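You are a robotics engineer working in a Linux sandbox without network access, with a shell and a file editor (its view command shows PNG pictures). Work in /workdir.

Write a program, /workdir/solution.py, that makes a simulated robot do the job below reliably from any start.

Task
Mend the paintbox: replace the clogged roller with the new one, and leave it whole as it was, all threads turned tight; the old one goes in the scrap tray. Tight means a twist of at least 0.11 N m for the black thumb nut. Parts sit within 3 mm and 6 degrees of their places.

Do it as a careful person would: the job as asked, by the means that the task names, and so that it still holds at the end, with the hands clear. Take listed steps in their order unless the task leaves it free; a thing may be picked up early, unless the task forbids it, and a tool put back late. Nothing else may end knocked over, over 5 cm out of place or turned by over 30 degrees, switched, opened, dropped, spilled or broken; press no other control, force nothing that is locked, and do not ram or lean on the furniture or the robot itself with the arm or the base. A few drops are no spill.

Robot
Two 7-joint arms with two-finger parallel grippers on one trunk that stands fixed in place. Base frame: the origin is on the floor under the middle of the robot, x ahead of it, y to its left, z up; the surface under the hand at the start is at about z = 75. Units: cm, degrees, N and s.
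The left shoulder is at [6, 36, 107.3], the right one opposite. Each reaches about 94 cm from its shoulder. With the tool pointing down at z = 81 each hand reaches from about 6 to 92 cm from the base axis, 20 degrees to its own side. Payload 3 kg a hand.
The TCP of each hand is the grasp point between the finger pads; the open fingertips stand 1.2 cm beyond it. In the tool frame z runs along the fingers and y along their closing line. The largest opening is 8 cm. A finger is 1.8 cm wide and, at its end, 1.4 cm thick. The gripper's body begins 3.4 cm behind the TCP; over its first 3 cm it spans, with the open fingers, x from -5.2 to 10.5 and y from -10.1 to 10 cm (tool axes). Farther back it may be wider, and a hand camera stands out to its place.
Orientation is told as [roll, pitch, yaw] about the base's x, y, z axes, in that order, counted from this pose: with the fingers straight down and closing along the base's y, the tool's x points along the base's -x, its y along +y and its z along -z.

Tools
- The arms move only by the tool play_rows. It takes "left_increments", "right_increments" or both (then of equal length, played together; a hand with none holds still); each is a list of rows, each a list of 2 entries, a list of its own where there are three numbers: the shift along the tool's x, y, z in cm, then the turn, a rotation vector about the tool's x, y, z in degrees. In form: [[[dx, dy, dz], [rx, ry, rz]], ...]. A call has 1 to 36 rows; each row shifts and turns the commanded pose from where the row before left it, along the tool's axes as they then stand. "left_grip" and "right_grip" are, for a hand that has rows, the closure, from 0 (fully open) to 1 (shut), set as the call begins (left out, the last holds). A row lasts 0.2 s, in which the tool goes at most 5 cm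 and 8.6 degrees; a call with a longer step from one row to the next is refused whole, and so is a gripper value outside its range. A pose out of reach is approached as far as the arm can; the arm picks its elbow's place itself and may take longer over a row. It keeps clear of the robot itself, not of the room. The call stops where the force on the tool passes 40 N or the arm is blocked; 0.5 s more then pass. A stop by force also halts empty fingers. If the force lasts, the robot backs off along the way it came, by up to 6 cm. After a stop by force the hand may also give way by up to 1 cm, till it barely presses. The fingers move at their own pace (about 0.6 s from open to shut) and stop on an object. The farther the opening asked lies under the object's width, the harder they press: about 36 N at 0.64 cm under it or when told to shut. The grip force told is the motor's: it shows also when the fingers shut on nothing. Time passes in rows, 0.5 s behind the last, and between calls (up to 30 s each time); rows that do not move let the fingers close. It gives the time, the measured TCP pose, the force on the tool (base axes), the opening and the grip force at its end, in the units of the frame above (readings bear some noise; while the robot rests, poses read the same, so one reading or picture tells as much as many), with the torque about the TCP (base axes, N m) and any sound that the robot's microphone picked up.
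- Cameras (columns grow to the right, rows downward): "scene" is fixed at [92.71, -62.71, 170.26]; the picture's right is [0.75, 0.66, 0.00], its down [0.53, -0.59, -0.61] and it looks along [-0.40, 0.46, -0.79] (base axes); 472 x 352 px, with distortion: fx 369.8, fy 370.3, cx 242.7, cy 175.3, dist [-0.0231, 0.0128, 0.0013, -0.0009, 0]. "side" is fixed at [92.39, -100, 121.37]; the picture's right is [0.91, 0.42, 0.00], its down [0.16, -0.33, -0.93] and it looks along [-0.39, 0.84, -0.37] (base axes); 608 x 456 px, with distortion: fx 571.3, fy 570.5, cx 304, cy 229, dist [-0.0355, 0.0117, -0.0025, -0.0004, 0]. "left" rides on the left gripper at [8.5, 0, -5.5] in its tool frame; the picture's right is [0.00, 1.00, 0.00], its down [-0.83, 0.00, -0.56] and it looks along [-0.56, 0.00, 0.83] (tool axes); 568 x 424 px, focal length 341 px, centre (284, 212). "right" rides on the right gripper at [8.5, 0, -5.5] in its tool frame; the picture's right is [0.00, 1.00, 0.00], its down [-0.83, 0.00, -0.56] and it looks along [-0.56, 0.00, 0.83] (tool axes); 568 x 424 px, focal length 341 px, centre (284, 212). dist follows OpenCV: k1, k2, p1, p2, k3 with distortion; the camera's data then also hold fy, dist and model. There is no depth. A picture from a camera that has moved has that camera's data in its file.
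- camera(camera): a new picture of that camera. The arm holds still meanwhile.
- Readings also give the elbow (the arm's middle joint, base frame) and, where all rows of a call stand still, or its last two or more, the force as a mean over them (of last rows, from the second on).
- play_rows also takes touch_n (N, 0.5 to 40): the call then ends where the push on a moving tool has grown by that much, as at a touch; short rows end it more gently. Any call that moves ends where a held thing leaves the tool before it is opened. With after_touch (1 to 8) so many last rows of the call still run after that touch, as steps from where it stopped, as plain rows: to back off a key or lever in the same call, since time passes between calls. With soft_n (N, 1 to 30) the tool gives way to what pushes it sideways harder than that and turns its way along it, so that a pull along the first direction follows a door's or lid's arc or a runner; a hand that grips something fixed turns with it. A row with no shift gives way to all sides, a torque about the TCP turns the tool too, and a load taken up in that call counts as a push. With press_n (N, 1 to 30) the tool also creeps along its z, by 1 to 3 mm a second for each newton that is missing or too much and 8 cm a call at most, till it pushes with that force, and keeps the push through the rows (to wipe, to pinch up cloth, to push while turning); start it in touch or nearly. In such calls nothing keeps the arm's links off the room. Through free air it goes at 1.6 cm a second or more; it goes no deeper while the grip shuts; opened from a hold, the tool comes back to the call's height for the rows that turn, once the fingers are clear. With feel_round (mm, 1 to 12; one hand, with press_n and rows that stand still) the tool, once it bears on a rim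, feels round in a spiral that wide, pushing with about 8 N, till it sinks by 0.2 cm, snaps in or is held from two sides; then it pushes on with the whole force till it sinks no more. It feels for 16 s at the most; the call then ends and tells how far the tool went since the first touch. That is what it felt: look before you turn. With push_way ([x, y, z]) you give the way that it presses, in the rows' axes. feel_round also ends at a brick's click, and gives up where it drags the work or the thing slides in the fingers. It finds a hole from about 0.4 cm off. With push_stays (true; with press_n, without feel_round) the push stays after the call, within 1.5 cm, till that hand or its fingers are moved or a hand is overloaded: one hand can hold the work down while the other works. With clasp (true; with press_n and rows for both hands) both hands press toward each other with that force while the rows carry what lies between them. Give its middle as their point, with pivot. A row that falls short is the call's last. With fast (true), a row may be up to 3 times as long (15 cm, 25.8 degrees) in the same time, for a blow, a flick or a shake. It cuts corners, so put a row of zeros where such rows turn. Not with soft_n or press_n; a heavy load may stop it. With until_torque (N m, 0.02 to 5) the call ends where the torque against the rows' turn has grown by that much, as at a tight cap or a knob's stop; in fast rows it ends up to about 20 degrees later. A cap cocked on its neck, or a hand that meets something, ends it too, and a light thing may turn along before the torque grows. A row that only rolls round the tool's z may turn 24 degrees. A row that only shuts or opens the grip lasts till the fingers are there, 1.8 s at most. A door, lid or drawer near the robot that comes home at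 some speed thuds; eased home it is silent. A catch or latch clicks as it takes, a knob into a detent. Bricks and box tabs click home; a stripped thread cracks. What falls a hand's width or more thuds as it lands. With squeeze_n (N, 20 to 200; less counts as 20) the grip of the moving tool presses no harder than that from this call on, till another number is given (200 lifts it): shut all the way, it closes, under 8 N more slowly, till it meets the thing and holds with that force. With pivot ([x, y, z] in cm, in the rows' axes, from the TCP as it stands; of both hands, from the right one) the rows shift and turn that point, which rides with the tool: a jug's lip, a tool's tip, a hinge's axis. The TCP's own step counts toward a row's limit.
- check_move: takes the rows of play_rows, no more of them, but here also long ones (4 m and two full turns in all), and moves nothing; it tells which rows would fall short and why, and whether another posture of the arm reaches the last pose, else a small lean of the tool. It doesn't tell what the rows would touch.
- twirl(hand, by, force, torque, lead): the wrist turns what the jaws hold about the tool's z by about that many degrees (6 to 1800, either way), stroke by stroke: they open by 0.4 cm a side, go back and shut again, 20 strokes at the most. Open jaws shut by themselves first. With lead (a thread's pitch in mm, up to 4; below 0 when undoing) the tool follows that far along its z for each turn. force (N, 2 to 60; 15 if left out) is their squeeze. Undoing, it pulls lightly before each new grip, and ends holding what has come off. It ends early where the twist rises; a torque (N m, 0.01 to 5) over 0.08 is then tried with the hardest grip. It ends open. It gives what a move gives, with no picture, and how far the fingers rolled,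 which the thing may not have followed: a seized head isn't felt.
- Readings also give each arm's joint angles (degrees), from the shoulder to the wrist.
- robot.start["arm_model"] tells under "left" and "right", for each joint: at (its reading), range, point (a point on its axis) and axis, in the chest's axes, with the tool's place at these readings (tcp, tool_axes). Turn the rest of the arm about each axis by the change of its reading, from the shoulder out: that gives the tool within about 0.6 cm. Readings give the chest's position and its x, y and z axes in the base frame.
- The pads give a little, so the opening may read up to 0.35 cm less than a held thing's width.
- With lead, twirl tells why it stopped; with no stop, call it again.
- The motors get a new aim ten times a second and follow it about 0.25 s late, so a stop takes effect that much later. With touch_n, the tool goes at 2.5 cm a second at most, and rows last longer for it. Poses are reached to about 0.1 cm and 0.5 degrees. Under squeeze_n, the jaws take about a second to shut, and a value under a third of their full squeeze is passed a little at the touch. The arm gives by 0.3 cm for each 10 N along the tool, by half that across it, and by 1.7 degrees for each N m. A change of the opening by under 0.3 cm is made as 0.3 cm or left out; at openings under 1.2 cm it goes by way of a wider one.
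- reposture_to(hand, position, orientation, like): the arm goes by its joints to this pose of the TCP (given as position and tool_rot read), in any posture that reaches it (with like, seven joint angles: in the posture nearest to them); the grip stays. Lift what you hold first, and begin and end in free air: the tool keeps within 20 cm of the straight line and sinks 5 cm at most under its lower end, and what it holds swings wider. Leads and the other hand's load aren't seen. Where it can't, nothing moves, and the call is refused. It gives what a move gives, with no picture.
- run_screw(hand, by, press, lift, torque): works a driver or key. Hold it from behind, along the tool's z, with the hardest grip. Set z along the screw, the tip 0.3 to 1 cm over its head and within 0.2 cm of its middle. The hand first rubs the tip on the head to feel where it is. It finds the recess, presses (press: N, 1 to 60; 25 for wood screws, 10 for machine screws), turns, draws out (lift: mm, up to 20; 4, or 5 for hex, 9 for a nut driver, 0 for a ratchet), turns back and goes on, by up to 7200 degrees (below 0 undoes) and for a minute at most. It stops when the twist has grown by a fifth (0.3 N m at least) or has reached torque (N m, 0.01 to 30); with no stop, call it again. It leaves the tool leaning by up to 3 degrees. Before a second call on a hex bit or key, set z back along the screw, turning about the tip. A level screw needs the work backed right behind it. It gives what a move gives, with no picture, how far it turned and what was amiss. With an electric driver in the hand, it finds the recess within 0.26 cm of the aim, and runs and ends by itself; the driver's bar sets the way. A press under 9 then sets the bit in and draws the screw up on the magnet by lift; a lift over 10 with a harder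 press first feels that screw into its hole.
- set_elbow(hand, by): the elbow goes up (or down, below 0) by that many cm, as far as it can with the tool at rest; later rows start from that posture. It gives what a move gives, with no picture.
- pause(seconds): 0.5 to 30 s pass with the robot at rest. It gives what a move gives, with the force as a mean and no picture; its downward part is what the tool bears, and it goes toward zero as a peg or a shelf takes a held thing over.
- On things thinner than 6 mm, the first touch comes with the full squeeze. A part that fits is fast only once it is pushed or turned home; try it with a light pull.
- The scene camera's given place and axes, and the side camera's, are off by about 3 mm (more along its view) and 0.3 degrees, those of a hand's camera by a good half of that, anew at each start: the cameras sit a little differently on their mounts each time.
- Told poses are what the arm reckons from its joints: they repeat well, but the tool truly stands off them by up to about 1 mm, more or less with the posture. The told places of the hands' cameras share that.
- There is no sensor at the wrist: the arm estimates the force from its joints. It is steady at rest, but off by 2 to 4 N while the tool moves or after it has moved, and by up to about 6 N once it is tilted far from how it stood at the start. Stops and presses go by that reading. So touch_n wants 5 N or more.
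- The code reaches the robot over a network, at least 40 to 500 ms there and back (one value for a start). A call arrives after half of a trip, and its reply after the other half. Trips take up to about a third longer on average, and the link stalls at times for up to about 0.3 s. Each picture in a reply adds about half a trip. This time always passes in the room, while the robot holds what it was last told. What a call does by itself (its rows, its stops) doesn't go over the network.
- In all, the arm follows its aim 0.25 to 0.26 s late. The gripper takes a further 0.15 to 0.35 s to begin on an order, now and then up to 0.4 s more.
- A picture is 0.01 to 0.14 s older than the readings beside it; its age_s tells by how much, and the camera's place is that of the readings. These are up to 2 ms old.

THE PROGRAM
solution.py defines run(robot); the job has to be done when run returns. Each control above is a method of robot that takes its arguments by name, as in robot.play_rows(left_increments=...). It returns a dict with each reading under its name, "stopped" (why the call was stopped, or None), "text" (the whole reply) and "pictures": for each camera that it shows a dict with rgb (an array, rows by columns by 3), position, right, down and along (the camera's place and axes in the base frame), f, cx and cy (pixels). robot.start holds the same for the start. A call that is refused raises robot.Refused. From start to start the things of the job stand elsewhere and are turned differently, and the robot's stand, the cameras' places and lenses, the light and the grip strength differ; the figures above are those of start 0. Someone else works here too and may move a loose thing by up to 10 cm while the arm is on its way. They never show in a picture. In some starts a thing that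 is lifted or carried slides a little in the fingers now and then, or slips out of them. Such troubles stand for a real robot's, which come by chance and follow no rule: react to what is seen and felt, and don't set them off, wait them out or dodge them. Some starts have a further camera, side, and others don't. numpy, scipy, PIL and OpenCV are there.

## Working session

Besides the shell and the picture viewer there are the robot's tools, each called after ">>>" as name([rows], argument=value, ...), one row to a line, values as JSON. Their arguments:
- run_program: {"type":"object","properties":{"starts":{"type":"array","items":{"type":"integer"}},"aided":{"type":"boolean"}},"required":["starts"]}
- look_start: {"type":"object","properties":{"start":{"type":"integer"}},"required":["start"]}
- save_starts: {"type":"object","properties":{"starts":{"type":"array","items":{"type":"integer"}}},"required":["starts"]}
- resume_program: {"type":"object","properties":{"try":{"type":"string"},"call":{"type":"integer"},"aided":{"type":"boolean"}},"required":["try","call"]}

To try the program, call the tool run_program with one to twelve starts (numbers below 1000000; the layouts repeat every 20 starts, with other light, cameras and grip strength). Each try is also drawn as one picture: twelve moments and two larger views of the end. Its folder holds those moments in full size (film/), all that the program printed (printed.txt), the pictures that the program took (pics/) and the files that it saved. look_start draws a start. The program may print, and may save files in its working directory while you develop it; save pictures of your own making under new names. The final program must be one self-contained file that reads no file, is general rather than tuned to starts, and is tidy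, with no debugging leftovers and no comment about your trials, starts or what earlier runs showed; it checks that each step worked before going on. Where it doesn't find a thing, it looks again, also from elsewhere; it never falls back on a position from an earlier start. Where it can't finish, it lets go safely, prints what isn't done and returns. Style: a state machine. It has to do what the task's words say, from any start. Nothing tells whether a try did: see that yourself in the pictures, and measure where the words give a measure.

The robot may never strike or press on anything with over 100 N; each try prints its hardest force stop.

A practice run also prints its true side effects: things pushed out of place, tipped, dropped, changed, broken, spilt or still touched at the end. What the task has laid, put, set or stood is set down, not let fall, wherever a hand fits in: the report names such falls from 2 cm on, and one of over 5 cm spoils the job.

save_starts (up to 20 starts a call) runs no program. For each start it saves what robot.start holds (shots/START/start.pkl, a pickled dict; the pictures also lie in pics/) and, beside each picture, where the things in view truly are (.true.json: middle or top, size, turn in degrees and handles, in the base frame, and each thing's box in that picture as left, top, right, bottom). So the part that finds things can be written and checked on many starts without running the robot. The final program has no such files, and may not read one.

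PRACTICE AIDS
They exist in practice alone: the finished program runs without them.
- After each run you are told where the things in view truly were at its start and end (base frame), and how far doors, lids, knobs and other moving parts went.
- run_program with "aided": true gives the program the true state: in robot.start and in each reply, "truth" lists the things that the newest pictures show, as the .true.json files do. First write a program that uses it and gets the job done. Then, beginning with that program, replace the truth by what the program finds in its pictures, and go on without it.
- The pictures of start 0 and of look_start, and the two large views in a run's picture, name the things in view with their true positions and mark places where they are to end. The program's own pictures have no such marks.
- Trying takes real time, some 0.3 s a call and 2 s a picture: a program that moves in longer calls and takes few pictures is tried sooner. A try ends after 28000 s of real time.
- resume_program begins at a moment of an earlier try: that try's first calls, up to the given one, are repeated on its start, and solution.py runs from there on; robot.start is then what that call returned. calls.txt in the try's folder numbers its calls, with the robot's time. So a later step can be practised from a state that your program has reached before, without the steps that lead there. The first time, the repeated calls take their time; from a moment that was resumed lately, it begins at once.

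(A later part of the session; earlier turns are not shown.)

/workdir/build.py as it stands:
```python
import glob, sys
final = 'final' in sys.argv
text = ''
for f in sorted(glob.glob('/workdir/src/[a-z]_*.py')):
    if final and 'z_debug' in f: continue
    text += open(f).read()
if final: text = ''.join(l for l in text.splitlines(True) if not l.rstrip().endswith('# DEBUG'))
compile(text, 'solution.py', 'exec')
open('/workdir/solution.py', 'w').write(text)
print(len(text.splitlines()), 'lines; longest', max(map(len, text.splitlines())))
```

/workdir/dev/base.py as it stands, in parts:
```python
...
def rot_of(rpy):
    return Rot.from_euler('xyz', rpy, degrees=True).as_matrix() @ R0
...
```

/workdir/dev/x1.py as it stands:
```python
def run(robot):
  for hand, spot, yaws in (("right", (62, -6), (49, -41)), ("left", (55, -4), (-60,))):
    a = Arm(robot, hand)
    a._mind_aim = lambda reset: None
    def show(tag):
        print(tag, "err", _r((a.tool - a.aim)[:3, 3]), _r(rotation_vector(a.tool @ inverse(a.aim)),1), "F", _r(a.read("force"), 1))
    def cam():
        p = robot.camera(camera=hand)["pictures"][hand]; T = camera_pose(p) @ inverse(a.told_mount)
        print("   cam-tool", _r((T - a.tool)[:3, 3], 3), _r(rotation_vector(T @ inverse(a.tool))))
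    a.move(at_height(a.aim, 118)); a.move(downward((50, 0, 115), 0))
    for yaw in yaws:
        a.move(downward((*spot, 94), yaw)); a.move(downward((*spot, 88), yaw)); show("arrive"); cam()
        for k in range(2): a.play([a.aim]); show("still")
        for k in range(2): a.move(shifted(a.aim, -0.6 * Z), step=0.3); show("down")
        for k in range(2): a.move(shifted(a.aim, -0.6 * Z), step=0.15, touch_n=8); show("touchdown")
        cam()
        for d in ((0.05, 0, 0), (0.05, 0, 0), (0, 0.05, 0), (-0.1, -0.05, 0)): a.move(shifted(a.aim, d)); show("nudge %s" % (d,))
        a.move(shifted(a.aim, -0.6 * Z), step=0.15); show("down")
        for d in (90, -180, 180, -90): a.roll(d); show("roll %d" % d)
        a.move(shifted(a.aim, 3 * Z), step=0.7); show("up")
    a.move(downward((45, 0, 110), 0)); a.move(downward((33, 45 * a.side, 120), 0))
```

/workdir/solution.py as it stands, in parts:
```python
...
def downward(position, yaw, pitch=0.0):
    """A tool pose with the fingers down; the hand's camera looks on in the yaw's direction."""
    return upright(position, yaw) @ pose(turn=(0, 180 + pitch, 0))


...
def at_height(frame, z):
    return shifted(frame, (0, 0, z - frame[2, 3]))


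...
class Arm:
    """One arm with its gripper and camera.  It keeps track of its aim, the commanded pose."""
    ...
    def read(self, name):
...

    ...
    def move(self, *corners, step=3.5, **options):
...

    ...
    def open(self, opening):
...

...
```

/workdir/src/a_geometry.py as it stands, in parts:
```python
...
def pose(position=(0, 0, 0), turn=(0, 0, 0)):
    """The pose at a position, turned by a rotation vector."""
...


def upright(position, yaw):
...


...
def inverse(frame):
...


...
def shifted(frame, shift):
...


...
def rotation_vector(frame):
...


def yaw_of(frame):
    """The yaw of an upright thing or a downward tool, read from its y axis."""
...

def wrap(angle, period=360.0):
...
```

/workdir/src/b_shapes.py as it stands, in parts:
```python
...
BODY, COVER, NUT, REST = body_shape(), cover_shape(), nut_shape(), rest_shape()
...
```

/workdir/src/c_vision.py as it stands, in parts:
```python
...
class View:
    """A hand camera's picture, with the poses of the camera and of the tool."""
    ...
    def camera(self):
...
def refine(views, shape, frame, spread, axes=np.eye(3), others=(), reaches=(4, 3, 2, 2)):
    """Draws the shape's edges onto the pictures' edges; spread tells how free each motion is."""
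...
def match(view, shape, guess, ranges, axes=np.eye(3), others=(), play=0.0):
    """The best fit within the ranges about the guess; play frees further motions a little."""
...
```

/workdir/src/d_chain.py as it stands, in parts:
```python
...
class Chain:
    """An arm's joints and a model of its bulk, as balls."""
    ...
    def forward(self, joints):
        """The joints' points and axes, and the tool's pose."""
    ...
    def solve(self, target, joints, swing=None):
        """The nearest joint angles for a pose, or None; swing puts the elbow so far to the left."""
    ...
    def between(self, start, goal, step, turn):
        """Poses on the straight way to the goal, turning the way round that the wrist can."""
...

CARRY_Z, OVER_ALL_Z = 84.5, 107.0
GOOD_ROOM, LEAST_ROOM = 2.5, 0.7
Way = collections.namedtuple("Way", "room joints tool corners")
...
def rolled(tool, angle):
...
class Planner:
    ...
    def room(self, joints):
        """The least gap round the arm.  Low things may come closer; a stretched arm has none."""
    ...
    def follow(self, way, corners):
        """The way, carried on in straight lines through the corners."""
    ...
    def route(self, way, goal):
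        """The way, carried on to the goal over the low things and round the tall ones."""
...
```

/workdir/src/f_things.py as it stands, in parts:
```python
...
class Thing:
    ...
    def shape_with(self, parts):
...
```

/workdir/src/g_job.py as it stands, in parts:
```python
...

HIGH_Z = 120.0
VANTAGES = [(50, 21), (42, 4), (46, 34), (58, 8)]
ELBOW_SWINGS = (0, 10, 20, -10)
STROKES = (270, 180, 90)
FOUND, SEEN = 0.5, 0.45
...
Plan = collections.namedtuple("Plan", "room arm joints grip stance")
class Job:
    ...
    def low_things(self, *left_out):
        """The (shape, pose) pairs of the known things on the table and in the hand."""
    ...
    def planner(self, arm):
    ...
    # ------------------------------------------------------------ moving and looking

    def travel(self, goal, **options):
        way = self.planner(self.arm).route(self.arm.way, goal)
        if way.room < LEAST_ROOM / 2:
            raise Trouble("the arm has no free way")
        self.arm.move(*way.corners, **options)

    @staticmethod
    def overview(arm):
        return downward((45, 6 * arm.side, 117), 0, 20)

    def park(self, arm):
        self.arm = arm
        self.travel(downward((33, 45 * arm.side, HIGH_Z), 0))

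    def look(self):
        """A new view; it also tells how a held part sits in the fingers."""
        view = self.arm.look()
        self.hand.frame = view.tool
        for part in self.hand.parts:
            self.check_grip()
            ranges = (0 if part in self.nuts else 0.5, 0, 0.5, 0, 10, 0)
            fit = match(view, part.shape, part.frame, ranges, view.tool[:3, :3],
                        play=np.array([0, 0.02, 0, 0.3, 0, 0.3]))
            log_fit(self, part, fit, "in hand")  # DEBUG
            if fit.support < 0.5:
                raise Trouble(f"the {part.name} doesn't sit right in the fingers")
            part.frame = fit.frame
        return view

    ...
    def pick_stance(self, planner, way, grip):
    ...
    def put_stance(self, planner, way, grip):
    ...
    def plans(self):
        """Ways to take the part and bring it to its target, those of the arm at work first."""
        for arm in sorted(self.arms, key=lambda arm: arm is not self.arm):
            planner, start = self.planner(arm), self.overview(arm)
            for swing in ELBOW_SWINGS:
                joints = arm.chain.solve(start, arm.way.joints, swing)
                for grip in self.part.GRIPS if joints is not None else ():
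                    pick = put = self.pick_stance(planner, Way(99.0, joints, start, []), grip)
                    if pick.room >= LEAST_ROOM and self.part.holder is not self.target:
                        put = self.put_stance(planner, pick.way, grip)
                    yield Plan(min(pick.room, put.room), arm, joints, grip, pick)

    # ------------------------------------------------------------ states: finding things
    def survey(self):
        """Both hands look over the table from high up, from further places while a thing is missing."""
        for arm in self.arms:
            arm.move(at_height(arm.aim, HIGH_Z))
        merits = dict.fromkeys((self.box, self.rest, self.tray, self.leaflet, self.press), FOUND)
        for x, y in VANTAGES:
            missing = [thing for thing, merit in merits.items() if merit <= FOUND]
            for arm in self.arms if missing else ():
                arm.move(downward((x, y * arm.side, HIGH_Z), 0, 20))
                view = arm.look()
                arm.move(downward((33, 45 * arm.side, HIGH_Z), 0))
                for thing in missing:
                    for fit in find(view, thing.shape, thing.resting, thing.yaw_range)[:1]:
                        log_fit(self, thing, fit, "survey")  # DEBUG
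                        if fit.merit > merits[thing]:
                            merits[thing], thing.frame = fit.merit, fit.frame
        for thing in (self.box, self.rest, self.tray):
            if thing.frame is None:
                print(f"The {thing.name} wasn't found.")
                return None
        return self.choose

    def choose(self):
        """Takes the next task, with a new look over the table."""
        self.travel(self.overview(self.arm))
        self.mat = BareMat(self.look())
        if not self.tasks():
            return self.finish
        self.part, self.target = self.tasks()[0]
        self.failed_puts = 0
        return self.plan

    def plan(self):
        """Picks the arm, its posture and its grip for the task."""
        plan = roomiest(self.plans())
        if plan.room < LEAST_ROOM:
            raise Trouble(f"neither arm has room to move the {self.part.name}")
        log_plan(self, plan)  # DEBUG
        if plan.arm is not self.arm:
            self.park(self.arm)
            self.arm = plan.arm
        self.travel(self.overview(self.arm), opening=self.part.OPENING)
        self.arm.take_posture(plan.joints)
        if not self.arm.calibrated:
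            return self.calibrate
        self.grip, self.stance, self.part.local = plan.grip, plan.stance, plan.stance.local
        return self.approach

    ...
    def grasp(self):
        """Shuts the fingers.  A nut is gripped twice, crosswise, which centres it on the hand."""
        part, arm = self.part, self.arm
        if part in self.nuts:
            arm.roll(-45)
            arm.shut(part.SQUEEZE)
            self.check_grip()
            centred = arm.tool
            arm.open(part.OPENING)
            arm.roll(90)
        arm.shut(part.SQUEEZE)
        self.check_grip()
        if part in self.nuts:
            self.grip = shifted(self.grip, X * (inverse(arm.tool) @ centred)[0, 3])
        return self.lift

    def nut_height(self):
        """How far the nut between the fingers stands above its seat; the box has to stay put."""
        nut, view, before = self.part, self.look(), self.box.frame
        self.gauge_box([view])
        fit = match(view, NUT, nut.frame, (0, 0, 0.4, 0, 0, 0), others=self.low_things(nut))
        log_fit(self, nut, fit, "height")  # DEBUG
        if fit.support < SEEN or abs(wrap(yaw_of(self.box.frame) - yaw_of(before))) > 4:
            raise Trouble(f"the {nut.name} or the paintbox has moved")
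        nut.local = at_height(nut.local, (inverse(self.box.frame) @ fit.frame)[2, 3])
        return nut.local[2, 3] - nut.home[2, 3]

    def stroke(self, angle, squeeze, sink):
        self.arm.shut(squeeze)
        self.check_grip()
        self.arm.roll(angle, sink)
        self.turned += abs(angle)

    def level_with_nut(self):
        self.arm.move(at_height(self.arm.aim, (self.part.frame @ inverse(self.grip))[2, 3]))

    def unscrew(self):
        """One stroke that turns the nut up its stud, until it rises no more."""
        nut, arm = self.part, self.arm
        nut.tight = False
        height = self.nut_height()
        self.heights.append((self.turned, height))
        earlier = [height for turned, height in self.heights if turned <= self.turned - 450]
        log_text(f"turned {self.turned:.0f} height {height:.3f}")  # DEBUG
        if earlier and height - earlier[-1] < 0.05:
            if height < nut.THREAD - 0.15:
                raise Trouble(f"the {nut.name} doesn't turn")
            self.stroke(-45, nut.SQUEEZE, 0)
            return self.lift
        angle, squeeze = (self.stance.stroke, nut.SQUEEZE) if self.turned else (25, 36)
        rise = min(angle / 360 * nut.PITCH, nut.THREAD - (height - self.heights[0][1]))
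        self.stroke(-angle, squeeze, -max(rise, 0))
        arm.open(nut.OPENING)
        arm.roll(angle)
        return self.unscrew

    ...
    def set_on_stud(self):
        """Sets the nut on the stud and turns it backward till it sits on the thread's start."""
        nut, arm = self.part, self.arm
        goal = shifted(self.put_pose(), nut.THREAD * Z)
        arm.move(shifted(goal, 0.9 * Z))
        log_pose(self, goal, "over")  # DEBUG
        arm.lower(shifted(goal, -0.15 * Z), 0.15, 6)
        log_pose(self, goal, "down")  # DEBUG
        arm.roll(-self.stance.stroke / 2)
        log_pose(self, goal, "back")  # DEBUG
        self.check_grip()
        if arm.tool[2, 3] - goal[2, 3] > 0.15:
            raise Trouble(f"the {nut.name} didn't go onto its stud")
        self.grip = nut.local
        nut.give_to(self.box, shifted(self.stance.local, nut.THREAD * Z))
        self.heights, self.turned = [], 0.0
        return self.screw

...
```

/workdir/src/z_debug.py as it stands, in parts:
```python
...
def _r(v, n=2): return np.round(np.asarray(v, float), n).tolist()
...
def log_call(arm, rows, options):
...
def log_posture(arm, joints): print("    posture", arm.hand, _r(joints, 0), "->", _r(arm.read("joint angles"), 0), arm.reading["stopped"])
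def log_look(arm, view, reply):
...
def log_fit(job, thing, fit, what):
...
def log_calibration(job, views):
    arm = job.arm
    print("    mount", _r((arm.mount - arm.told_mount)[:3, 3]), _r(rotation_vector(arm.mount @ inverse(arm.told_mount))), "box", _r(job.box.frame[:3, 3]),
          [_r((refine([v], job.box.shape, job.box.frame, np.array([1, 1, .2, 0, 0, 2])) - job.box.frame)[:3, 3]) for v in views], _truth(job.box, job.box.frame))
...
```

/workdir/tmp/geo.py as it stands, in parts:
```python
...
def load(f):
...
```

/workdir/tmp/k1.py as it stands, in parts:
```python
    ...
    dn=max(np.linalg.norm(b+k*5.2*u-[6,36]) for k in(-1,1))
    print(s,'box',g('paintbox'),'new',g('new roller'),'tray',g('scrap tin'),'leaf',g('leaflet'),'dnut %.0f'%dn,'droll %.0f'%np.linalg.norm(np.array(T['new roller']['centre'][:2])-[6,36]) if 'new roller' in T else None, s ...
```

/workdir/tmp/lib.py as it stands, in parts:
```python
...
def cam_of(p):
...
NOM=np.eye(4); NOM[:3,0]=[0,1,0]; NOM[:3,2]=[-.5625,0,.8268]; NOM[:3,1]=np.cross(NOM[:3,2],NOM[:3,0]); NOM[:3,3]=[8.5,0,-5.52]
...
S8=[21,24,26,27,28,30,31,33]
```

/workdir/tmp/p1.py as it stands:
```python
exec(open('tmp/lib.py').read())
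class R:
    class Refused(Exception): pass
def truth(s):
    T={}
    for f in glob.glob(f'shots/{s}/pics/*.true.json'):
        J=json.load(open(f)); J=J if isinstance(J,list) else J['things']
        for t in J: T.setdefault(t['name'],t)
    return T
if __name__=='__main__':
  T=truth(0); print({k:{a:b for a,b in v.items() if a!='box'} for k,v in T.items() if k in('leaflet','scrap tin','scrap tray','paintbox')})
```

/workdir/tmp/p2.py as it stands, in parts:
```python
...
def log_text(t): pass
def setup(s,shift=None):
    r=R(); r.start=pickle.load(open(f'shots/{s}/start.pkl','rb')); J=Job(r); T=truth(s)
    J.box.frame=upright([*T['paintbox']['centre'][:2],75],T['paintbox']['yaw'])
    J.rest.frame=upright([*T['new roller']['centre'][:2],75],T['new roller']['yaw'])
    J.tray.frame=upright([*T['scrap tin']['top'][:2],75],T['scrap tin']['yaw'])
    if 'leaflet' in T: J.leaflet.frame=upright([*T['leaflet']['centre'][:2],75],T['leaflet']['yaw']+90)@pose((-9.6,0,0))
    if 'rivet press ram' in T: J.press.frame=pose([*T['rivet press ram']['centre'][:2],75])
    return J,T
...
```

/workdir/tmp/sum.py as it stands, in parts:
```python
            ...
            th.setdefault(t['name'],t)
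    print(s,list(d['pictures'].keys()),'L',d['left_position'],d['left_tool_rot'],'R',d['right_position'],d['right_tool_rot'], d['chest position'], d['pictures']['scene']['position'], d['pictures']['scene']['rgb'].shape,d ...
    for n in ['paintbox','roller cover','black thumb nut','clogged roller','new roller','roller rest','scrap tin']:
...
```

>>> run_program(starts=[28], aided=true)

```text
start 28: the program crashed; ended at 6 s after 2 calls; force stops 1, the hardest at 50 N; side effects: none; picture: runs/012_start28/film.png
truly, at the start (base frame, cm): paintbox middle [63.9, -11.5, 77.8], turned 109.0 degrees; new roller middle [67.4, -26.1, 77.7], turned 85.0 degrees; roller cover middle [63.9, -11.5, 80.0], turned 109.0 degrees; black thumb nut middle [65.5, -16.4, 80.2], turned 109.0 degrees; black thumb nut middle [62.2, -6.5, 80.2], turned 109.0 degrees; clogged roller middle [63.9, -11.5, 78.4], turned 109.0 degrees; scrap tin top [48.9, 10.7, 75.4], turned -129.0 degrees; leaflet middle [51.7, -54.5, 88.3], turned -83.0 degrees; scrap tray middle [48.9, 10.7, 76.4], turned -129.0 degrees; roller rest middle [67.4, -26.1, 76.4], turned 85.0 degrees; brown whisker middle [68.8, 10.5, 75.6], turned -62.0 degrees
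truly, at the end (base frame, cm): paintbox middle [63.9, -11.5, 77.8], turned 109.0 degrees; new roller middle [67.4, -26.1, 77.7], turned 85.0 degrees; roller cover middle [63.9, -11.5, 80.0], turned 109.0 degrees; black thumb nut middle [65.5, -16.4, 80.2], turned 109.0 degrees; black thumb nut middle [62.2, -6.5, 80.2], turned 109.0 degrees; clogged roller middle [63.9, -11.5, 78.4], turned 109.0 degrees; scrap tin top [48.9, 10.7, 75.4], turned -129.0 degrees; scrap tray middle [48.9, 10.7, 76.4], turned -129.0 degrees; rivet press lever middle [82.8, 23.4, 103.9], turned to -0.0 degrees (shut 0.0, open 55.0); brown whisker middle [68.8, 10.5, 75.6], turned -62.0 degrees; brown whisker middle [69.4, 5.5, 75.6], turned 74.0 degrees; rivet press ram middle [79.0, 20.0, 89.5], slid to -0.0 (shut 0.0, open 2.6); brown cat holder middle [69.3, 8.0, 75.3], turned 96.0 degrees
truly, parts that move: rivet press lever turns from 0 (shut) to 55 (open) degrees: -0 at the start, -0 to -0 on the way, -0 at the end; rivet press ram slides from 0 (shut) to 26 (open) mm: -0 at the start, -0 to -0 on the way, -0 at the end
    !! 5.9 stops so far: 1, the hardest at 50 N | stopped in row 9 (left hand): the force on the tool passed its limit at 50 N (the readings are from after the stop) (hand on the other arm); the commanded pose is now the measured one
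Traceback (most recent call last):
  File "solution.py", line 1498, in run
    a.move(at_height(a.aim, 118)); a.move(downward((50, 0, 115), 0))
                                   ~~~~~~^^^^^^^^^^^^^^^^^^^^^^^^^^^
  File "solution.py", line 808, in move
    return self.play(poses, **options)
           ~~~~~~~~~^^^^^^^^^^^^^^^^^^
  File "solution.py", line 793, in play
    raise Trouble(stopped)
<run_path>.Trouble: stopped in row 9 (left hand): the force on the tool passed its limit at 50 N (the readings are from after the stop) (hand on the other arm); the commanded pose is now the measured one
```

```bash
cd /workdir; python3 - <<'E'
import pickle
for s in range(20):
    st=pickle.load(open(f'shots/{s}/start.pkl','rb')); print(s,st['left_position'],st['right_position'],st['left_tool_rot'],st['right_tool_rot'])
s=open('dev/x1.py').read()
s=s.replace('def run(robot):\n','''def run(robot):
  A={h:Arm(robot,h) for h in ("left","right")}
  for a in A.values(): a.move(at_height(a.aim,120),downward((33, 45 * a.side, 120), 0))
''').replace('a = Arm(robot, hand)','a = A[hand]').replace('a.move(at_height(a.aim, 118)); ','')
open('dev/x1.py','w').write(s)
E
python3 build.py; cat dev/x1.py >> solution.py
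```

```text
0 [59.93, 34.19, 103.63] [47.63, -19.55, 105.1] [0.0, 0.0, 0.0] [0.0, 0.0, 0.0]
1 [53.54, 43.32, 105.24] [63.1, -13.6, 106.55] [0.0, 0.0, 0.0] [0.0, 0.0, 0.0]
2 [53.88, 32.89, 108.92] [49.95, -18.51, 101.08] [0.0, 0.0, 0.0] [0.0, 0.0, 0.0]
3 [65.54, 13.98, 105.92] [47.25, -29.76, 104.64] [0.0, 0.0, 0.1] [0.0, 0.1, 0.2]
4 [51.24, 15.45, 102.05] [53.63, -41.2, 109.89] [0.0, 0.0, 0.0] [0.0, 0.0, 0.1]
5 [59.88, 24.36, 100.74] [47.15, -21.72, 105.03] [0.0, 0.0, -0.2] [0.0, 0.0, 0.0]
6 [56.1, 36.43, 102.42] [65.29, -13.19, 109.85] [0.0, -0.1, 0.0] [0.0, -0.1, 0.0]
7 [56.75, 34.1, 103.96] [59.21, -22.98, 104.76] [0.2, -0.3, 0.0] [0.0, 0.0, 0.1]
8 [62.38, 15.22, 106.59] [39.82, -27.8, 100.54] [0.0, 0.2, 0.1] [0.1, 0.1, -0.1]
9 [49.72, 35.82, 109.39] [67.33, -12.75, 106.65] [0.0, 0.0, 0.0] [0.0, 0.0, 0.0]
10 [65.7, 19.41, 101.96] [58.96, -36.98, 102.39] [0.1, 0.2, -0.1] [0.0, 0.0, 0.1]
11 [60.4, 15.02, 101.96] [50.99, -45.39, 103.51] [0.0, 0.0, -0.1] [0.0, 0.1, 0.0]
12 [48.87, 34.15, 105.04] [60.5, -10.6, 110.08] [0.0, 0.0, 0.0] [0.1, 0.0, 0.0]
13 [59.8, 19.47, 103.37] [56.57, -39.69, 106.02] [0.0, 0.0, 0.0] [0.0, 0.0, 0.0]
14 [55.46, 31.61, 109.55] [54.32, -23.37, 108.1] [0.0, -0.1, 0.1] [0.0, 0.0, 0.0]
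15 [43.38, 30.75, 108.19] [45.89, -15.73, 100.25] [0.0, 0.0, 0.0] [0.0, 0.0, 0.0]
16 [51.68, 18.59, 100.38] [46.35, -30.05, 109.0] [0.0, 0.0, 0.0] [0.0, 0.0, 0.1]
17 [59.87, 22.09, 103.46] [60.78, -28.98, 99.9] [0.0, 0.0, 0.0] [0.0, 0.0, -0.1]
18 [52.91, 30.19, 109.02] [55.24, -20.98, 107.93] [0.0, 0.0, 0.1] [0.0, 0.0, 0.0]
19 [57.8, 16.33, 102.15] [41.27, -25.49, 101.56] [0.0, 0.0, 0.0] [0.0, 0.0, 0.0]
1488 lines; longest 227
```

>>> run_program(starts=[28], aided=true)

```text
start 28: the program ran to its end; ended at 97 s after 68 calls; force stops 0; side effects: none; picture: runs/013_start28/film.png
truly, at the start (base frame, cm): paintbox middle [63.9, -11.5, 77.8], turned 109.0 degrees; new roller middle [67.4, -26.1, 77.7], turned 85.0 degrees; roller cover middle [63.9, -11.5, 80.0], turned 109.0 degrees; black thumb nut middle [65.5, -16.4, 80.2], turned 109.0 degrees; black thumb nut middle [62.2, -6.5, 80.2], turned 109.0 degrees; clogged roller middle [63.9, -11.5, 78.4], turned 109.0 degrees; scrap tin top [48.9, 10.7, 75.4], turned -129.0 degrees; leaflet middle [51.7, -54.5, 88.3], turned -83.0 degrees; scrap tray middle [48.9, 10.7, 76.4], turned -129.0 degrees; roller rest middle [67.4, -26.1, 76.4], turned 85.0 degrees; brown whisker middle [68.8, 10.5, 75.6], turned -62.0 degrees
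truly, at the end (base frame, cm): paintbox middle [63.9, -11.5, 77.8], turned 109.0 degrees; new roller middle [67.4, -26.1, 77.7], turned 85.0 degrees; roller cover middle [63.9, -11.5, 80.0], turned 109.0 degrees; black thumb nut middle [65.5, -16.4, 80.2], turned 109.0 degrees; black thumb nut middle [62.2, -6.5, 80.2], turned 109.0 degrees; clogged roller middle [63.9, -11.5, 78.4], turned 109.0 degrees; scrap tin top [48.9, 10.7, 75.4], turned -129.0 degrees; leaflet middle [51.7, -54.5, 88.3], turned -83.0 degrees
truly, parts that move: rivet press lever turns from 0 (shut) to 55 (open) degrees: -0 at the start, -0 to -0 on the way, -0 at the end; rivet press ram slides from 0 (shut) to 26 (open) mm: -0 at the start, -0 to -0 on the way, -0 at the end
0.05, -0.03] [0.2, 0.1, -0.2] F [-0.5, -0.3, 0.8]
still err [0.05, -0.05, -0.02] [0.2, 0.1, -0.2] F [-0.5, -0.2, 0.7]
down err [0.07, -0.05, -0.03] [0.2, 0.1, -0.2] F [0.3, -1.0, 0.8]
down err [0.03, -0.05, -0.05] [0.2, 0.1, -0.2] F [0.6, -0.7, 1.0]
touchdown err [0.04, -0.06, 0.03] [0.2, 0.1, -0.2] F [0.3, -0.6, -0.2]
touchdown err [-0.03, -0.0, -0.06] [0.2, 0.1, -0.2] F [0.9, -0.6, -0.6]
   cam-tool [0.032, -0.088, 0.023] [-0.06, -0.02, 0.06]
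nudge (0.05, 0, 0) err [0.02, -0.06, -0.03] [0.2, 0.1, -0.2] F [0.6, -0.3, -0.8]
nudge (0.05, 0, 0) err [-0.04, -0.05, -0.03] [0.2, 0.1, -0.2] F [0.5, -0.2, -0.7]
nudge (0, 0.05, 0) err [0.02, -0.01, -0.04] [0.2, 0.1, -0.2] F [0.4, -0.5, -0.3]
nudge (-0.1, -0.05, 0) err [0.06, -0.05, -0.02] [0.2, 0.1, -0.2] F [0.4, -0.4, -0.3]
down err [0.07, -0.07, 0.0] [0.2, 0.1, -0.2] F [-0.1, -0.9, 0.1]
roll 90 err [0.05, -0.21, 0.0] [-0.2, 0.1, 0.9] F [1.0, -1.0, -0.6]
roll -180 err [0.04, -0.05, -0.03] [-0.1, -0.2, 0.9] F [0.5, -0.8, -0.1]
roll 180 err [0.02, -0.07, -0.05] [-0.0, 0.2, 0.3] F [2.6, -1.2, -1.0]
roll -90 err [0.05, -0.07, -0.02] [0.2, -0.0, 1.1] F [1.4, 0.3, -0.3]
up err [-0.02, -0.04, -0.01] [0.1, 0.0, 0.7] F [0.4, 0.1, -1.8]
arrive err [-0.02, -0.08, 0.02] [0.3, 0.0, 0.2] F [-0.6, 1.2, 1.1]
   cam-tool [-0.113, -0.055, 0.011] [-0.1, 0.04, 0.06]
still err [-0.03, -0.07, 0.01] [0.2, 0.1, 0.2] F [0.3, 2.9, 1.5]
still err [-0.04, -0.07, 0.01] [0.2, 0.1, 0.2] F [0.1, 2.9, 1.3]
down err [-0.02, -0.03, -0.03] [0.2, 0.1, 0.2] F [0.1, 1.4, -0.5]
down err [-0.03, -0.05, 0.04] [0.2, 0.1, 0.2] F [0.1, -1.6, 0.0]
touchdown err [-0.03, -0.08, 0.0] [0.2, 0.1, 0.2] F [-1.6, 1.1, 2.1]
touchdown err [-0.03, -0.06, 0.0] [0.2, 0.1, 0.2] F [-0.3, 2.3, 1.1]
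   cam-tool [-0.126, -0.087, -0.001] [-0.06, -0.03, 0.05]
nudge (0.05, 0, 0) err [-0.03, 0.02, -0.01] [0.2, 0.1, 0.2] F [-1.8, 0.9, 0.3]
nudge (0.05, 0, 0) err [0.04, -0.03, -0.01] [0.2, 0.1, 0.2] F [-1.9, -0.4, -0.5]
nudge (0, 0.05, 0) err [-0.05, -0.03, -0.02] [0.2, 0.1, 0.2] F [-0.7, -1.0, 0.2]
nudge (-0.1, -0.05, 0) err [0.01, -0.09, 0.02] [0.2, 0.1, 0.2] F [0.1, 0.6, -0.6]
down err [-0.02, -0.08, -0.05] [0.2, 0.1, 0.2] F [0.5, 1.2, 0.9]
roll 90 err [-0.0, -0.07, 0.04] [-0.1, 0.0, -0.6] F [1.1, 1.9, 0.6]
roll -180 err [0.04, -0.04, -0.03] [-0.1, -0.1, 0.2] F [-0.9, 0.8, 0.0]
roll 180 err [0.01, -0.07, 0.03] [0.0, -0.2, -0.3] F [0.7, -0.4, -2.1]
roll -90 err [0.05, -0.06, 0.01] [-0.3, 0.0, 0.5] F [0.8, 0.5, -1.3]
up err [0.02, 0.01, 0.04] [-0.2, -0.0, -0.1] F [0.1, 2.5, -1.4]
```

```bash
cd /workdir; head -24 runs/013_start28/printed.txt; grep -n "cam-tool" runs/013_start28/printed.txt
```

```text
arrive err [-0.01, 0.01, -0.03] [0.1, 0.2, -0.1] F [0.6, -0.7, 0.1]
   cam-tool [-0.041, 0.083, -0.009] [0.05, 0.11, 0.02]
still err [0.0, -0.01, -0.03] [0.1, 0.2, -0.1] F [0.5, -0.6, -0.5]
still err [0.0, -0.01, -0.03] [0.1, 0.2, -0.1] F [0.5, -0.6, -0.5]
down err [-0.01, -0.01, -0.02] [0.1, 0.2, -0.1] F [0.8, 0.8, 0.7]
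down err [0.01, -0.02, -0.06] [0.2, 0.3, -0.1] F [1.3, 0.1, 1.2]
touchdown err [0.03, -0.04, 0.01] [0.1, 0.2, -0.1] F [2.8, -0.5, 1.0]
touchdown err [0.05, -0.08, 0.02] [0.1, 0.2, -0.1] F [2.3, -0.7, 1.1]
   cam-tool [-0.082, 0.085, -0.007] [0.07, 0.1, 0.04]
nudge (0.05, 0, 0) err [-0.01, -0.08, 0.02] [0.2, 0.3, -0.1] F [2.3, -0.7, 1.1]
nudge (0.05, 0, 0) err [0.03, -0.02, 0.02] [0.1, 0.2, -0.1] F [2.2, -1.3, 0.8]
nudge (0, 0.05, 0) err [-0.01, -0.04, 0.01] [0.2, 0.3, -0.1] F [2.2, -1.1, 0.6]
nudge (-0.1, -0.05, 0) err [0.05, -0.07, 0.03] [0.1, 0.2, -0.1] F [2.4, -0.5, 0.0]
down err [0.03, -0.04, -0.02] [0.2, 0.3, -0.1] F [2.6, -0.2, 0.2]
roll 90 err [0.02, -0.01, -0.04] [-0.0, 0.3, -0.4] F [0.7, -1.6, -0.8]
roll -180 err [0.0, 0.04, -0.02] [-0.1, 0.0, 0.7] F [0.7, -1.6, -2.9]
roll 180 err [-0.01, 0.01, 0.04] [0.2, -0.1, -0.4] F [-1.0, 0.3, 1.3]
roll -90 err [0.05, -0.02, 0.0] [-0.1, 0.1, 0.1] F [1.7, 0.4, -0.2]
up err [-0.0, -0.01, -0.05] [-0.1, 0.1, 0.1] F [0.0, -0.1, -2.4]
arrive err [0.08, -0.03, -0.01] [0.2, 0.1, -0.2] F [-0.7, 0.3, 1.5]
   cam-tool [-0.027, -0.094, 0.012] [-0.03, -0.04, 0.06]
still err [0.04, -0.05, -0.03] [0.2, 0.1, -0.2] F [-0.5, -0.3, 0.8]
still err [0.05, -0.05, -0.02] [0.2, 0.1, -0.2] F [-0.5, -0.2, 0.7]
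down err [0.07, -0.05, -0.03] [0.2, 0.1, -0.2] F [0.3, -1.0, 0.8]
2:   cam-tool [-0.041, 0.083, -0.009] [0.05, 0.11, 0.02]
9:   cam-tool [-0.082, 0.085, -0.007] [0.07, 0.1, 0.04]
21:   cam-tool [-0.027, -0.094, 0.012] [-0.03, -0.04, 0.06]
28:   cam-tool [0.032, -0.088, 0.023] [-0.06, -0.02, 0.06]
40:   cam-tool [-0.113, -0.055, 0.011] [-0.1, 0.04, 0.06]
47:   cam-tool [-0.126, -0.087, -0.001] [-0.06, -0.03, 0.05]
```

```bash
cd /workdir; cat > tmp/t14.py <<'E'
exec(open('tmp/lib.py').read())
for s in S8[:4]:
    print(s)
    for n in ('left_s0','left_s1','left_s2','box0','box1','box2','new0','new1','tray0'):
        p=pickle.load(open(f'runs/010_start{s}/{n}.pkl','rb')); r=p['read']; C=cam_of(p)
        T=np.eye(4); T[:3,:3]=rot_of(r['left_tool_rot']); T[:3,3]=r['left_position']; M=inverse(T)@C
        print('  %-8s'%n,M[:3,3].round(3),rotation_vector(M@inverse(NOM)).round(2),'yaw %.0f'%yaw_of(T),'age',p['age_s'], p['position'])
E
python3 tmp/t14.py
```

```text
21
  left_s0  [ 8.62  -0.02  -5.451] [-0.04  0.05  0.06] yaw -0 age 0.034 [ 43.69  20.11 128.1 ]
  left_s1  [ 8.668 -0.07  -5.454] [ 0.05 -0.05  0.08] yaw -0 age 0.045 [ 43.75  23.87 128.1 ]
  left_s2  [ 8.589  0.    -5.452] [-0.04  0.03  0.09] yaw -0 age 0.02 [ 39.84  23.94 127.1 ]
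  box0     [ 8.641 -0.079 -5.48 ] [0.02 0.02 0.07] yaw -18 age 0.035 [27.23 11.7  97.48]
  box1     [ 8.644 -0.072 -5.445] [ 0.11 -0.04 -0.01] yaw -18 age 0.053 [27.23 11.6  90.46]
  box2     [ 8.441 -0.117 -5.51 ] [ 0.03 -0.03 -0.12] yaw -108 age 0.051 [39.56 22.03 89.  ]
  new0     [ 8.722  0.062 -5.499] [ 0.19 -0.17  0.05] yaw 5 age 0.038 [47.07 -0.24 96.44]
  new1     [ 8.687 -0.009 -5.53 ] [ 0.05 -0.03  0.06] yaw 5 age 0.037 [47.02 -1.27 89.5 ]
  tray0    [ 8.65  -0.03  -5.515] [-0.01 -0.03  0.08] yaw 0 age 0.034 [33.25 29.86 96.44]
24
  left_s0  [ 8.428 -0.06  -5.541] [-0.    0.11 -0.08] yaw 0 age 0.025 [ 43.96  19.88 128.11]
  left_s1  [ 8.47  -0.009 -5.483] [ 0.02  0.02 -0.07] yaw 0 age 0.021 [ 43.92  23.94 128.07]
  left_s2  [ 8.432 -0.08  -5.508] [ 0.03  0.08 -0.08] yaw 0 age 0.02 [ 40.04  23.93 127.1 ]
  box0     [ 8.431 -0.064 -5.521] [-0.02  0.   -0.02] yaw -24 age 0.031 [50.9  -6.45 97.41]
  box1     [ 8.426 -0.078 -5.485] [-0.02  0.07 -0.03] yaw -24 age 0.023 [50.94 -6.47 90.51]
  box2     [ 8.427  0.094 -5.51 ] [ 0.02  0.03 -0.12] yaw -114 age 0.044 [64.21  2.61 89.05]
  new0     [ 8.501 -0.119 -5.535] [0.07 0.09 0.07] yaw 11 age 0.023 [ 51.38 -20.86  96.53]
  new1     [ 8.443 -0.077 -5.495] [-0.04  0.04 -0.06] yaw 11 age 0.052 [ 51.   -21.33  89.46]
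  tray0    [ 8.451 -0.07  -5.535] [-0.08  0.1  -0.05] yaw 0 age 0.037 [39.99 13.53 96.5 ]
26
  left_s0  [ 8.628  0.141 -5.491] [ 0.01 -0.06 -0.14] yaw 0 age 0.034 [ 43.82  20.15 128.04]
  left_s1  [ 8.545  0.181 -5.448] [ 0.02  0.02 -0.26] yaw 0 age 0.025 [ 43.8   24.14 128.11]
  left_s2  [ 8.657  0.141 -5.524] [ 0.05 -0.05 -0.16] yaw 0 age 0.026 [ 39.87  24.15 127.08]
  box0     [ 8.652  0.102 -5.47 ] [ 0.06  0.   -0.13] yaw -29 age 0.045 [42.85  9.35 97.51]
  box1     [ 8.651  0.102 -5.485] [-0.04  0.06 -0.11] yaw -29 age 0.015 [42.88  9.29 90.5 ]
  box2     [ 8.617 -0.17  -5.48 ] [-0.02  0.07 -0.27] yaw -119 age 0.016 [56.93 17.15 88.97]
  new0     [ 8.609  0.101 -5.455] [-0.1  -0.02 -0.17] yaw -25 age 0.016 [56.32  6.94 96.46]
  new1     [ 8.597  0.061 -5.445] [ 0.    0.02 -0.16] yaw -25 age 0.017 [56.28  5.91 89.45]
  tray0    [ 8.58   0.119 -5.52 ] [ 0.02  0.   -0.08] yaw -0 age 0.041 [40.55 33.24 96.51]
27
  left_s0  [ 8.382 -0.022 -5.559] [ 0.12 -0.11 -0.03] yaw -0 age 0.035 [ 44.02  20.01 128.03]
  left_s1  [ 8.34  -0.042 -5.542] [-0.05 -0.02 -0.07] yaw -0 age 0.032 [ 44.    23.91 128.  ]
  left_s2  [ 8.357 -0.051 -5.558] [-0.04 -0.03  0.07] yaw -0 age 0.021 [ 40.15  23.96 127.03]
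  box0     [ 8.451 -0.018 -5.385] [ 0.04 -0.15  0.04] yaw 3 age 0.022 [55.14  0.95 97.42]
  box1     [ 8.423 -0.039 -5.455] [-0.04 -0.02  0.04] yaw 3 age 0.049 [55.16  0.9  90.47]
  box2     [ 8.445  0.084 -5.505] [-0.09  0.02 -0.15] yaw -87 age 0.048 [62.93 15.08 88.96]
  new0     [ 8.384  0.024 -5.495] [ 0.1  -0.18 -0.03] yaw -10 age 0.045 [59.7  -8.28 96.45]
  new1     [ 8.396  0.034 -5.445] [ 0.02 -0.    0.07] yaw -10 age 0.033 [59.23 -8.92 89.45]
  tray0    [ 8.36 -0.07 -5.46] [-0.11 -0.02  0.01] yaw -0 age 0.04 [50.06 26.68 96.55]
```

```bash
cd /workdir; cat > src/e_arm.py <<'E'


# ---------------------------------------------------------------- the arms

class Trouble(Exception):
    """A step didn't work."""


class Lost(Trouble):
    """A thing isn't where it was last seen."""

    def __init__(self, thing):
        super().__init__(f"the {thing.name} isn't where it was")
        self.thing = thing


TOLD_MOUNT = pose((8.5, 0, -5.5), -34.25 * Y) @ pose(turn=90 * Z)


def camera_pose(picture):
    left, _, right = np.linalg.svd(np.transpose([picture[axis] for axis in ("right", "down", "along")]))
    frame = pose(picture["position"])
    frame[:3, :3] = left @ right
    return frame


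class Arm:
    """One arm with its gripper and camera.  It keeps track of its aim, the commanded pose.
    A picture tells the tool's pose more finely than the readings, whose offset it also gives."""
    MOST_ROWS, FULL_OPENING = 36, 8.0
    ELBOW_SWINGS = (0, 10, 20, -10)

    def __init__(self, robot, hand):
        self.robot, self.hand, self.reading = robot, hand, robot.start
        self.side = 1 if hand == "left" else -1
        self.chain = Chain(robot.start, hand)
        self.aim = camera_pose(robot.start["pictures"][hand]) @ inverse(TOLD_MOUNT)
        self.offsets = [self.aim[:3, 3] - self.read("position")]
        self.mount, self.tint, self.calibrated = TOLD_MOUNT, None, False
        self.parked = downward((33, 45 * self.side, HIGH_Z), 0)
        self.overview = downward((50, 5 * self.side, 117), 0, 20)
        postures = (self.chain.solve(self.overview, self.joints, swing) for swing in self.ELBOW_SWINGS)
        self.postures = [joints for joints in postures if joints is not None]

    def read(self, name):
        return np.array(self.reading[f"{self.hand}_{name}"], float)

    @property
    def tool(self):
        roll, pitch, yaw = self.read("tool_rot")
        position = self.read("position") + np.mean(self.offsets[-8:], axis=0)
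        return downward(position, yaw, pitch) @ pose(turn=-roll * X)

    @property
    def joints(self):
        return self.read("joint angles")

    @property
    def opening(self):
        return float(self.read("opening"))

    @property
    def way(self):
        return Way(99.0, self.joints, self.aim, [])

    def play(self, poses, opening=None, **options):
        """Takes the tool through the poses; tells whether a touch ended the move."""
        if opening is not None:
            options[f"{self.hand}_grip"] = 1 - opening / self.FULL_OPENING
        for first in range(0, len(poses), self.MOST_ROWS):
            rows = []
            for goal in poses[first:first + self.MOST_ROWS]:
                step = inverse(self.aim) @ goal
                shift, turn = step[:3, 3].round(2), rotation_vector(step).round(1)
                self.aim = self.aim @ pose(shift, turn)
                rows.append([shift.tolist(), turn.tolist()])
            self.reading = self.robot.play_rows(**{f"{self.hand}_increments": rows}, **options)
            stopped = self.reading["stopped"]
            touched = bool(stopped) and "as much as was asked" in stopped
            log_call(self, rows, options)  # DEBUG
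            if touched or "press_n" in options:
                self.aim = at_height(self.aim, self.tool[2, 3])
            error = inverse(self.aim) @ self.tool
            if np.linalg.norm(error[:3, 3]) > 0.4 or np.linalg.norm(rotation_vector(error)) > 2.5:
                self.aim = self.tool
            if touched:
                return True
            if stopped:
                raise Trouble(stopped)
        return False

    def move(self, *corners, step=3.5, **options):
        poses = []
        for corner in corners:
            poses += self.chain.between(poses[-1] if poses else self.aim, corner, step, 8.0)
        return self.play(poses or [self.aim], **options)

    def roll(self, angle, sink=0.0, rests=0, **options):
        """Rolls the tool about its z, which turns a nut down for an angle above zero."""
        count = math.ceil(abs(angle) / 23)
        shares = [k / count for k in range(1, count + 1)] + [1.0] * rests
        return self.play([self.aim @ pose(sink * k * Z, angle * k * Z) for k in shares], **options)

    def open(self, opening):
        self.play([self.aim], opening)

    def shut(self, squeeze):
        self.play([self.aim], 0.0, squeeze_n=squeeze)

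    def lower(self, goal, step, touch):
        """Goes gently down to the goal, or till it touches; tells how far above the goal it is."""
        for firmness in (touch, touch + 3):
            if not self.move(goal, step=step, touch_n=firmness) or self.tool[2, 3] < goal[2, 3] + 0.35:
                break
        return self.tool[2, 3] - goal[2, 3]

    def take_posture(self, joints):
        """Swings the elbow to where it is at these joint angles, with the tool at the same pose."""
        elbows = [self.chain.forward(angles)[0][3] for angles in (joints, self.joints)]
        if np.linalg.norm(elbows[0] - elbows[1]) > 2.5:
            self.reading = self.robot.reposture_to(
                hand=self.hand, position=self.read("position").tolist(),
                orientation=self.read("tool_rot").tolist(), like=joints.round(1).tolist())
            self.aim = self.tool
            log_posture(self, joints)  # DEBUG

    def look(self):
        self.play([self.aim])
        reply = self.robot.camera(camera=self.hand)
        picture = reply["pictures"][self.hand]
        self.aim = camera_pose(picture) @ inverse(TOLD_MOUNT)
        self.offsets.append(self.aim[:3, 3] - self.read("position"))
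        view = View(picture, self.aim, self.mount, self.opening, self.tint)
        self.tint = view.tint
        log_look(self, view, reply)  # DEBUG
        return view
E
python3 - <<'E'
s=open('src/d_chain.py').read()
s=s.replace("CARRY_Z, OVER_ALL_Z = 84.5, 107.0","CARRY_Z, OVER_ALL_Z, HIGH_Z = 84.5, 107.0, 120.0")
open('src/d_chain.py','w').write(s)
s=open('src/g_job.py').read()
def rep(a,b,n=1):
    global s
    assert s.count(a)>=1,a
    s=s.replace(a,b)
rep("HIGH_Z = 120.0\n","")
rep("ELBOW_SWINGS = (0, 10, 20, -10)\n","")
rep(s[s.index("    @staticmethod\n    def overview"):s.index("    def look(self):")],"")
rep("""            ranges = (0 if part in self.nuts else 0.5, 0, 0.5, 0, 10, 0)
""","""            ranges = (0, 0, 0.5, 0, 0, 0) if part in self.nuts else (0.5, 0, 0.5, 0, 10, 0)
""")
rep("""            planner, start = self.planner(arm), self.overview(arm)
            for swing in ELBOW_SWINGS:
                joints = arm.chain.solve(start, arm.way.joints, swing)
                for grip in self.part.GRIPS if joints is not None else ():
                    pick = put = self.pick_stance(planner, Way(99.0, joints, start, []), grip)
                    if pick.room >= LEAST_ROOM and self.part.holder is not self.target:
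                        put = self.put_stance(planner, pick.way, grip)
                    yield Plan(min(pick.room, put.room), arm, joints, grip, pick)
""","""            planner = self.planner(arm)
            for joints, grip in itertools.product(arm.postures, self.part.GRIPS):
                pick = put = self.pick_stance(planner, Way(99.0, joints, arm.overview, []), grip)
                if pick.room >= LEAST_ROOM and self.part.holder is not self.target:
                    put = self.put_stance(planner, pick.way, grip)
                yield Plan(min(pick.room, put.room), arm, joints, grip, pick)
""")
rep("arm.move(at_height(arm.aim, HIGH_Z))","arm.move(at_height(arm.aim, HIGH_Z), arm.parked)")
rep("arm.move(downward((33, 45 * arm.side, HIGH_Z), 0))","arm.move(arm.parked)")
rep("self.travel(self.overview(self.arm)","self.travel(self.arm.overview")
rep("self.park(self.arm)","self.travel(self.arm.parked)")
rep("""            centred = arm.tool
""","""            centred = self.look().tool
""")
rep("(inverse(arm.tool) @ centred)[0, 3]","(inverse(self.look().tool) @ centred)[0, 3]")
old=s[s.index("    def nut_height(self):"):s.index("    def stroke(self")]
rep(old,'''    def nut_height(self):
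        """How far the nut between the fingers stands above its seat; the hand follows it."""
        nut, view, before = self.part, self.look(), self.box.frame
        rest = [part for part in self.box.parts if part is not nut]
        self.box.frame = refine([view], self.box.shape_with(rest), before, np.array([0.2, 0.2, 0, 0, 0, 3]),
                                others=[(NUT, nut.frame)], reaches=(6, 3, 2))
        guess = shifted(nut.frame, (view.tool - nut.frame)[:3, 3] * (1, 1, 0))
        fit = match(view, NUT, guess, (0, 0, 0.3, 0, 0, 0), others=self.low_things(nut))
        log_fit(self, nut, fit, "height")  # DEBUG
        log_text(f"box moved {_r((self.box.frame - before)[:3, 3])} {yaw_of(self.box.frame) - yaw_of(before):.1f} tool-stud {_r((view.tool - nut.frame)[:3, 3])}")  # DEBUG
        if fit.support < SEEN or abs(wrap(yaw_of(self.box.frame) - yaw_of(before))) > 4:
            raise Trouble(f"the {nut.name} or the paintbox has moved")
        nut.local = at_height(nut.local, (inverse(self.box.frame) @ fit.frame)[2, 3])
        return nut.local[2, 3] - nut.home[2, 3]

''')
rep('''    def stroke(self, angle, squeeze, sink):
        self.arm.shut(squeeze)
''','''    def stroke(self, angle, squeeze, sink):
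        level = at_height(self.arm.aim, (self.part.frame @ inverse(self.part.GRIPS[0]))[2, 3])
        if abs(level[2, 3] - self.arm.aim[2, 3]) > 0.08:
            self.arm.move(level)
        self.arm.shut(squeeze)
''')
rep(s[s.index("    def level_with_nut"):s.index("    def unscrew")],"")
rep("        self.grip = nut.local\n","")
open('src/g_job.py','w').write(s)
s=open('src/z_debug.py').read()
s=s.replace("arm.told_mount","TOLD_MOUNT")
open('src/z_debug.py','w').write(s)
E
cat > tmp/p3.py <<'E'
import sys; sys.argv=['a','b']; exec(open('tmp/p2.py').read())
print((TOLD_MOUNT-NOM).round(4))
J,T=setup(0); a=J.arms[0]; P=J.planner(a); print(np.round(a.postures))
w=Way(99,a.postures[0],a.overview,[]); mid=downward((48.9,2.5,85),-90)
w=P.route(w,rolled(mid,-135)); print(w.room); w=P.follow(w,[rolled(mid,135)]); print(w.room,w.joints.round())
w=w._replace(room=99); r=P.route(w,a.parked); print(r.room); r=P.route(w,a.overview); print(r.room)
q=w.joints
for t in a.chain.between(w.tool,a.parked,5,25):
    q=a.chain.solve(t,q); print(t[:3,3].round(),None if q is None else (q.round(),round(P.room(q),1)))
    if q is None: break
E
python3 tmp/p3.py
```

```text
[[ 0.      0.0002 -0.0003  0.    ]
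 [ 0.      0.      0.      0.    ]
 [ 0.     -0.0003 -0.0002  0.02  ]
 [ 0.      0.      0.      0.    ]]
[[ 46.   7. -16.  93.  12.  97.  29.]
 [-35.  23.  78.  93.  -8.  97.  46.]
 [-35.  53. 100.  91. -34. 106.  66.]
 [-82. -28.  97.  91.  32. 105.  13.]]
11.627590388317792
11.627590388317792 [   4.   24.   33.  128.  -23.   34. -171.]
13.766618914931488
10.012493381154705
[48.  6. 88.] (array([   1.,   15.,   33.,  135.,  -15.,   34., -160.]), np.float64(13.2))
[46. 10. 91.] (array([  -1.,    5.,   34.,  141.,   -5.,   35., -151.]), np.float64(11.3))
[45. 13. 94.] (array([  -3.,   -5.,   34.,  146.,    4.,   39., -141.]), np.float64(12.5))
[44. 17. 97.] (array([  -4.,  -14.,   32.,  149.,   11.,   44., -131.]), np.float64(10.2))
[ 42.  20. 100.] (array([  -7.,  -24.,   31.,  152.,   15.,   50., -120.]), np.float64(11.9))
[ 41.  24. 102.] (array([ -10.,  -32.,   29.,  154.,   18.,   56., -107.]), np.float64(15.7))
[ 40.  27. 105.] (array([-14., -39.,  27., 154.,  19.,  63., -95.]), np.float64(17.1))
[ 38.  31. 108.] (array([-20., -46.,  25., 154.,  19.,  70., -83.]), np.float64(20.1))
[ 37.  34. 111.] (array([-26., -50.,  23., 152.,  18.,  76., -71.]), np.float64(19.8))
[ 36.  38. 114.] (array([-33., -53.,  22., 149.,  17.,  82., -60.]), np.float64(19.4))
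[ 34.  41. 117.] (array([-41., -54.,  20., 146.,  16.,  87., -48.]), np.float64(18.8))
[ 33.  45. 120.] (array([-48., -54.,  19., 142.,  15.,  91., -37.]), np.float64(18.1))
```

```bash
cd /workdir; cat > tmp/p3.py <<'E'
import sys; sys.argv=['a','b']; exec(open('tmp/p2.py').read())
J,T=setup(0); a=J.arms[0]; J.leaflet.frame=upright((33.1,-45.1,75),2.6); J.part=J.nuts[1]; P=J.planner(a)
o=downward((45,6,117),0,20); q=a.chain.solve(o,np.array([12.0, -2.0, 21.0, 104.0, 12.0, 95.0, 32.0]))
for y in (-60,-90):
  w=Way(99,q,o,[]); mid=downward((48.9,2.5,85),y)
  w=P.route(w,rolled(mid,-135)); print(w.room); w=P.follow(w,[rolled(mid,135)]); print(w.room,w.joints.round())
  w=w._replace(room=99); r=P.route(w,a.parked); print(r.room); r=P.route(w,a.overview); print(r.room)
E
python3 tmp/p3.py; cat runs/011_start0/calls.txt | tail -5;  ls runs/011_start0/pics | tail -4; python3 - <<'E'
import pickle
exec(open('/workdir/tmp/lib.py').read())
for k in (4,5,6,7):
    d=pickle.load(open('/workdir/runs/011_start0/view_%03d.pkl'%k,'rb')); print(d['tool'][:3,3],yaw_of(d['tool']))
E
```

```text
-99.0
23 51.7 s play_rows
24 51.9 s camera
25 53.8 s play_rows
26 54.7 s play_rows
27 54.8 s camera
029_left.json
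029_left.png
032_left.json
032_left.png
[48.89515094  2.51409806 85.01663702] 44.69239000495331
[48.77268139  2.53652861 85.05477206] -45.14302053326093
[48.81677626  2.7185852  85.04976722] -134.83412294829574
[48.93045277  2.67123794 85.03668171] 134.8926347464404Traceback (most recent call last):
  File "/workdir/tmp/p3.py", line 6, in <module>
    w=P.route(w,rolled(mid,-135)); print(w.room); w=P.follow(w,[rolled(mid,135)]); print(w.room,w.joints.round())
                                                                                                ^^^^^^^^^^^^^^
AttributeError: 'NoneType' object has no attribute 'round'
```

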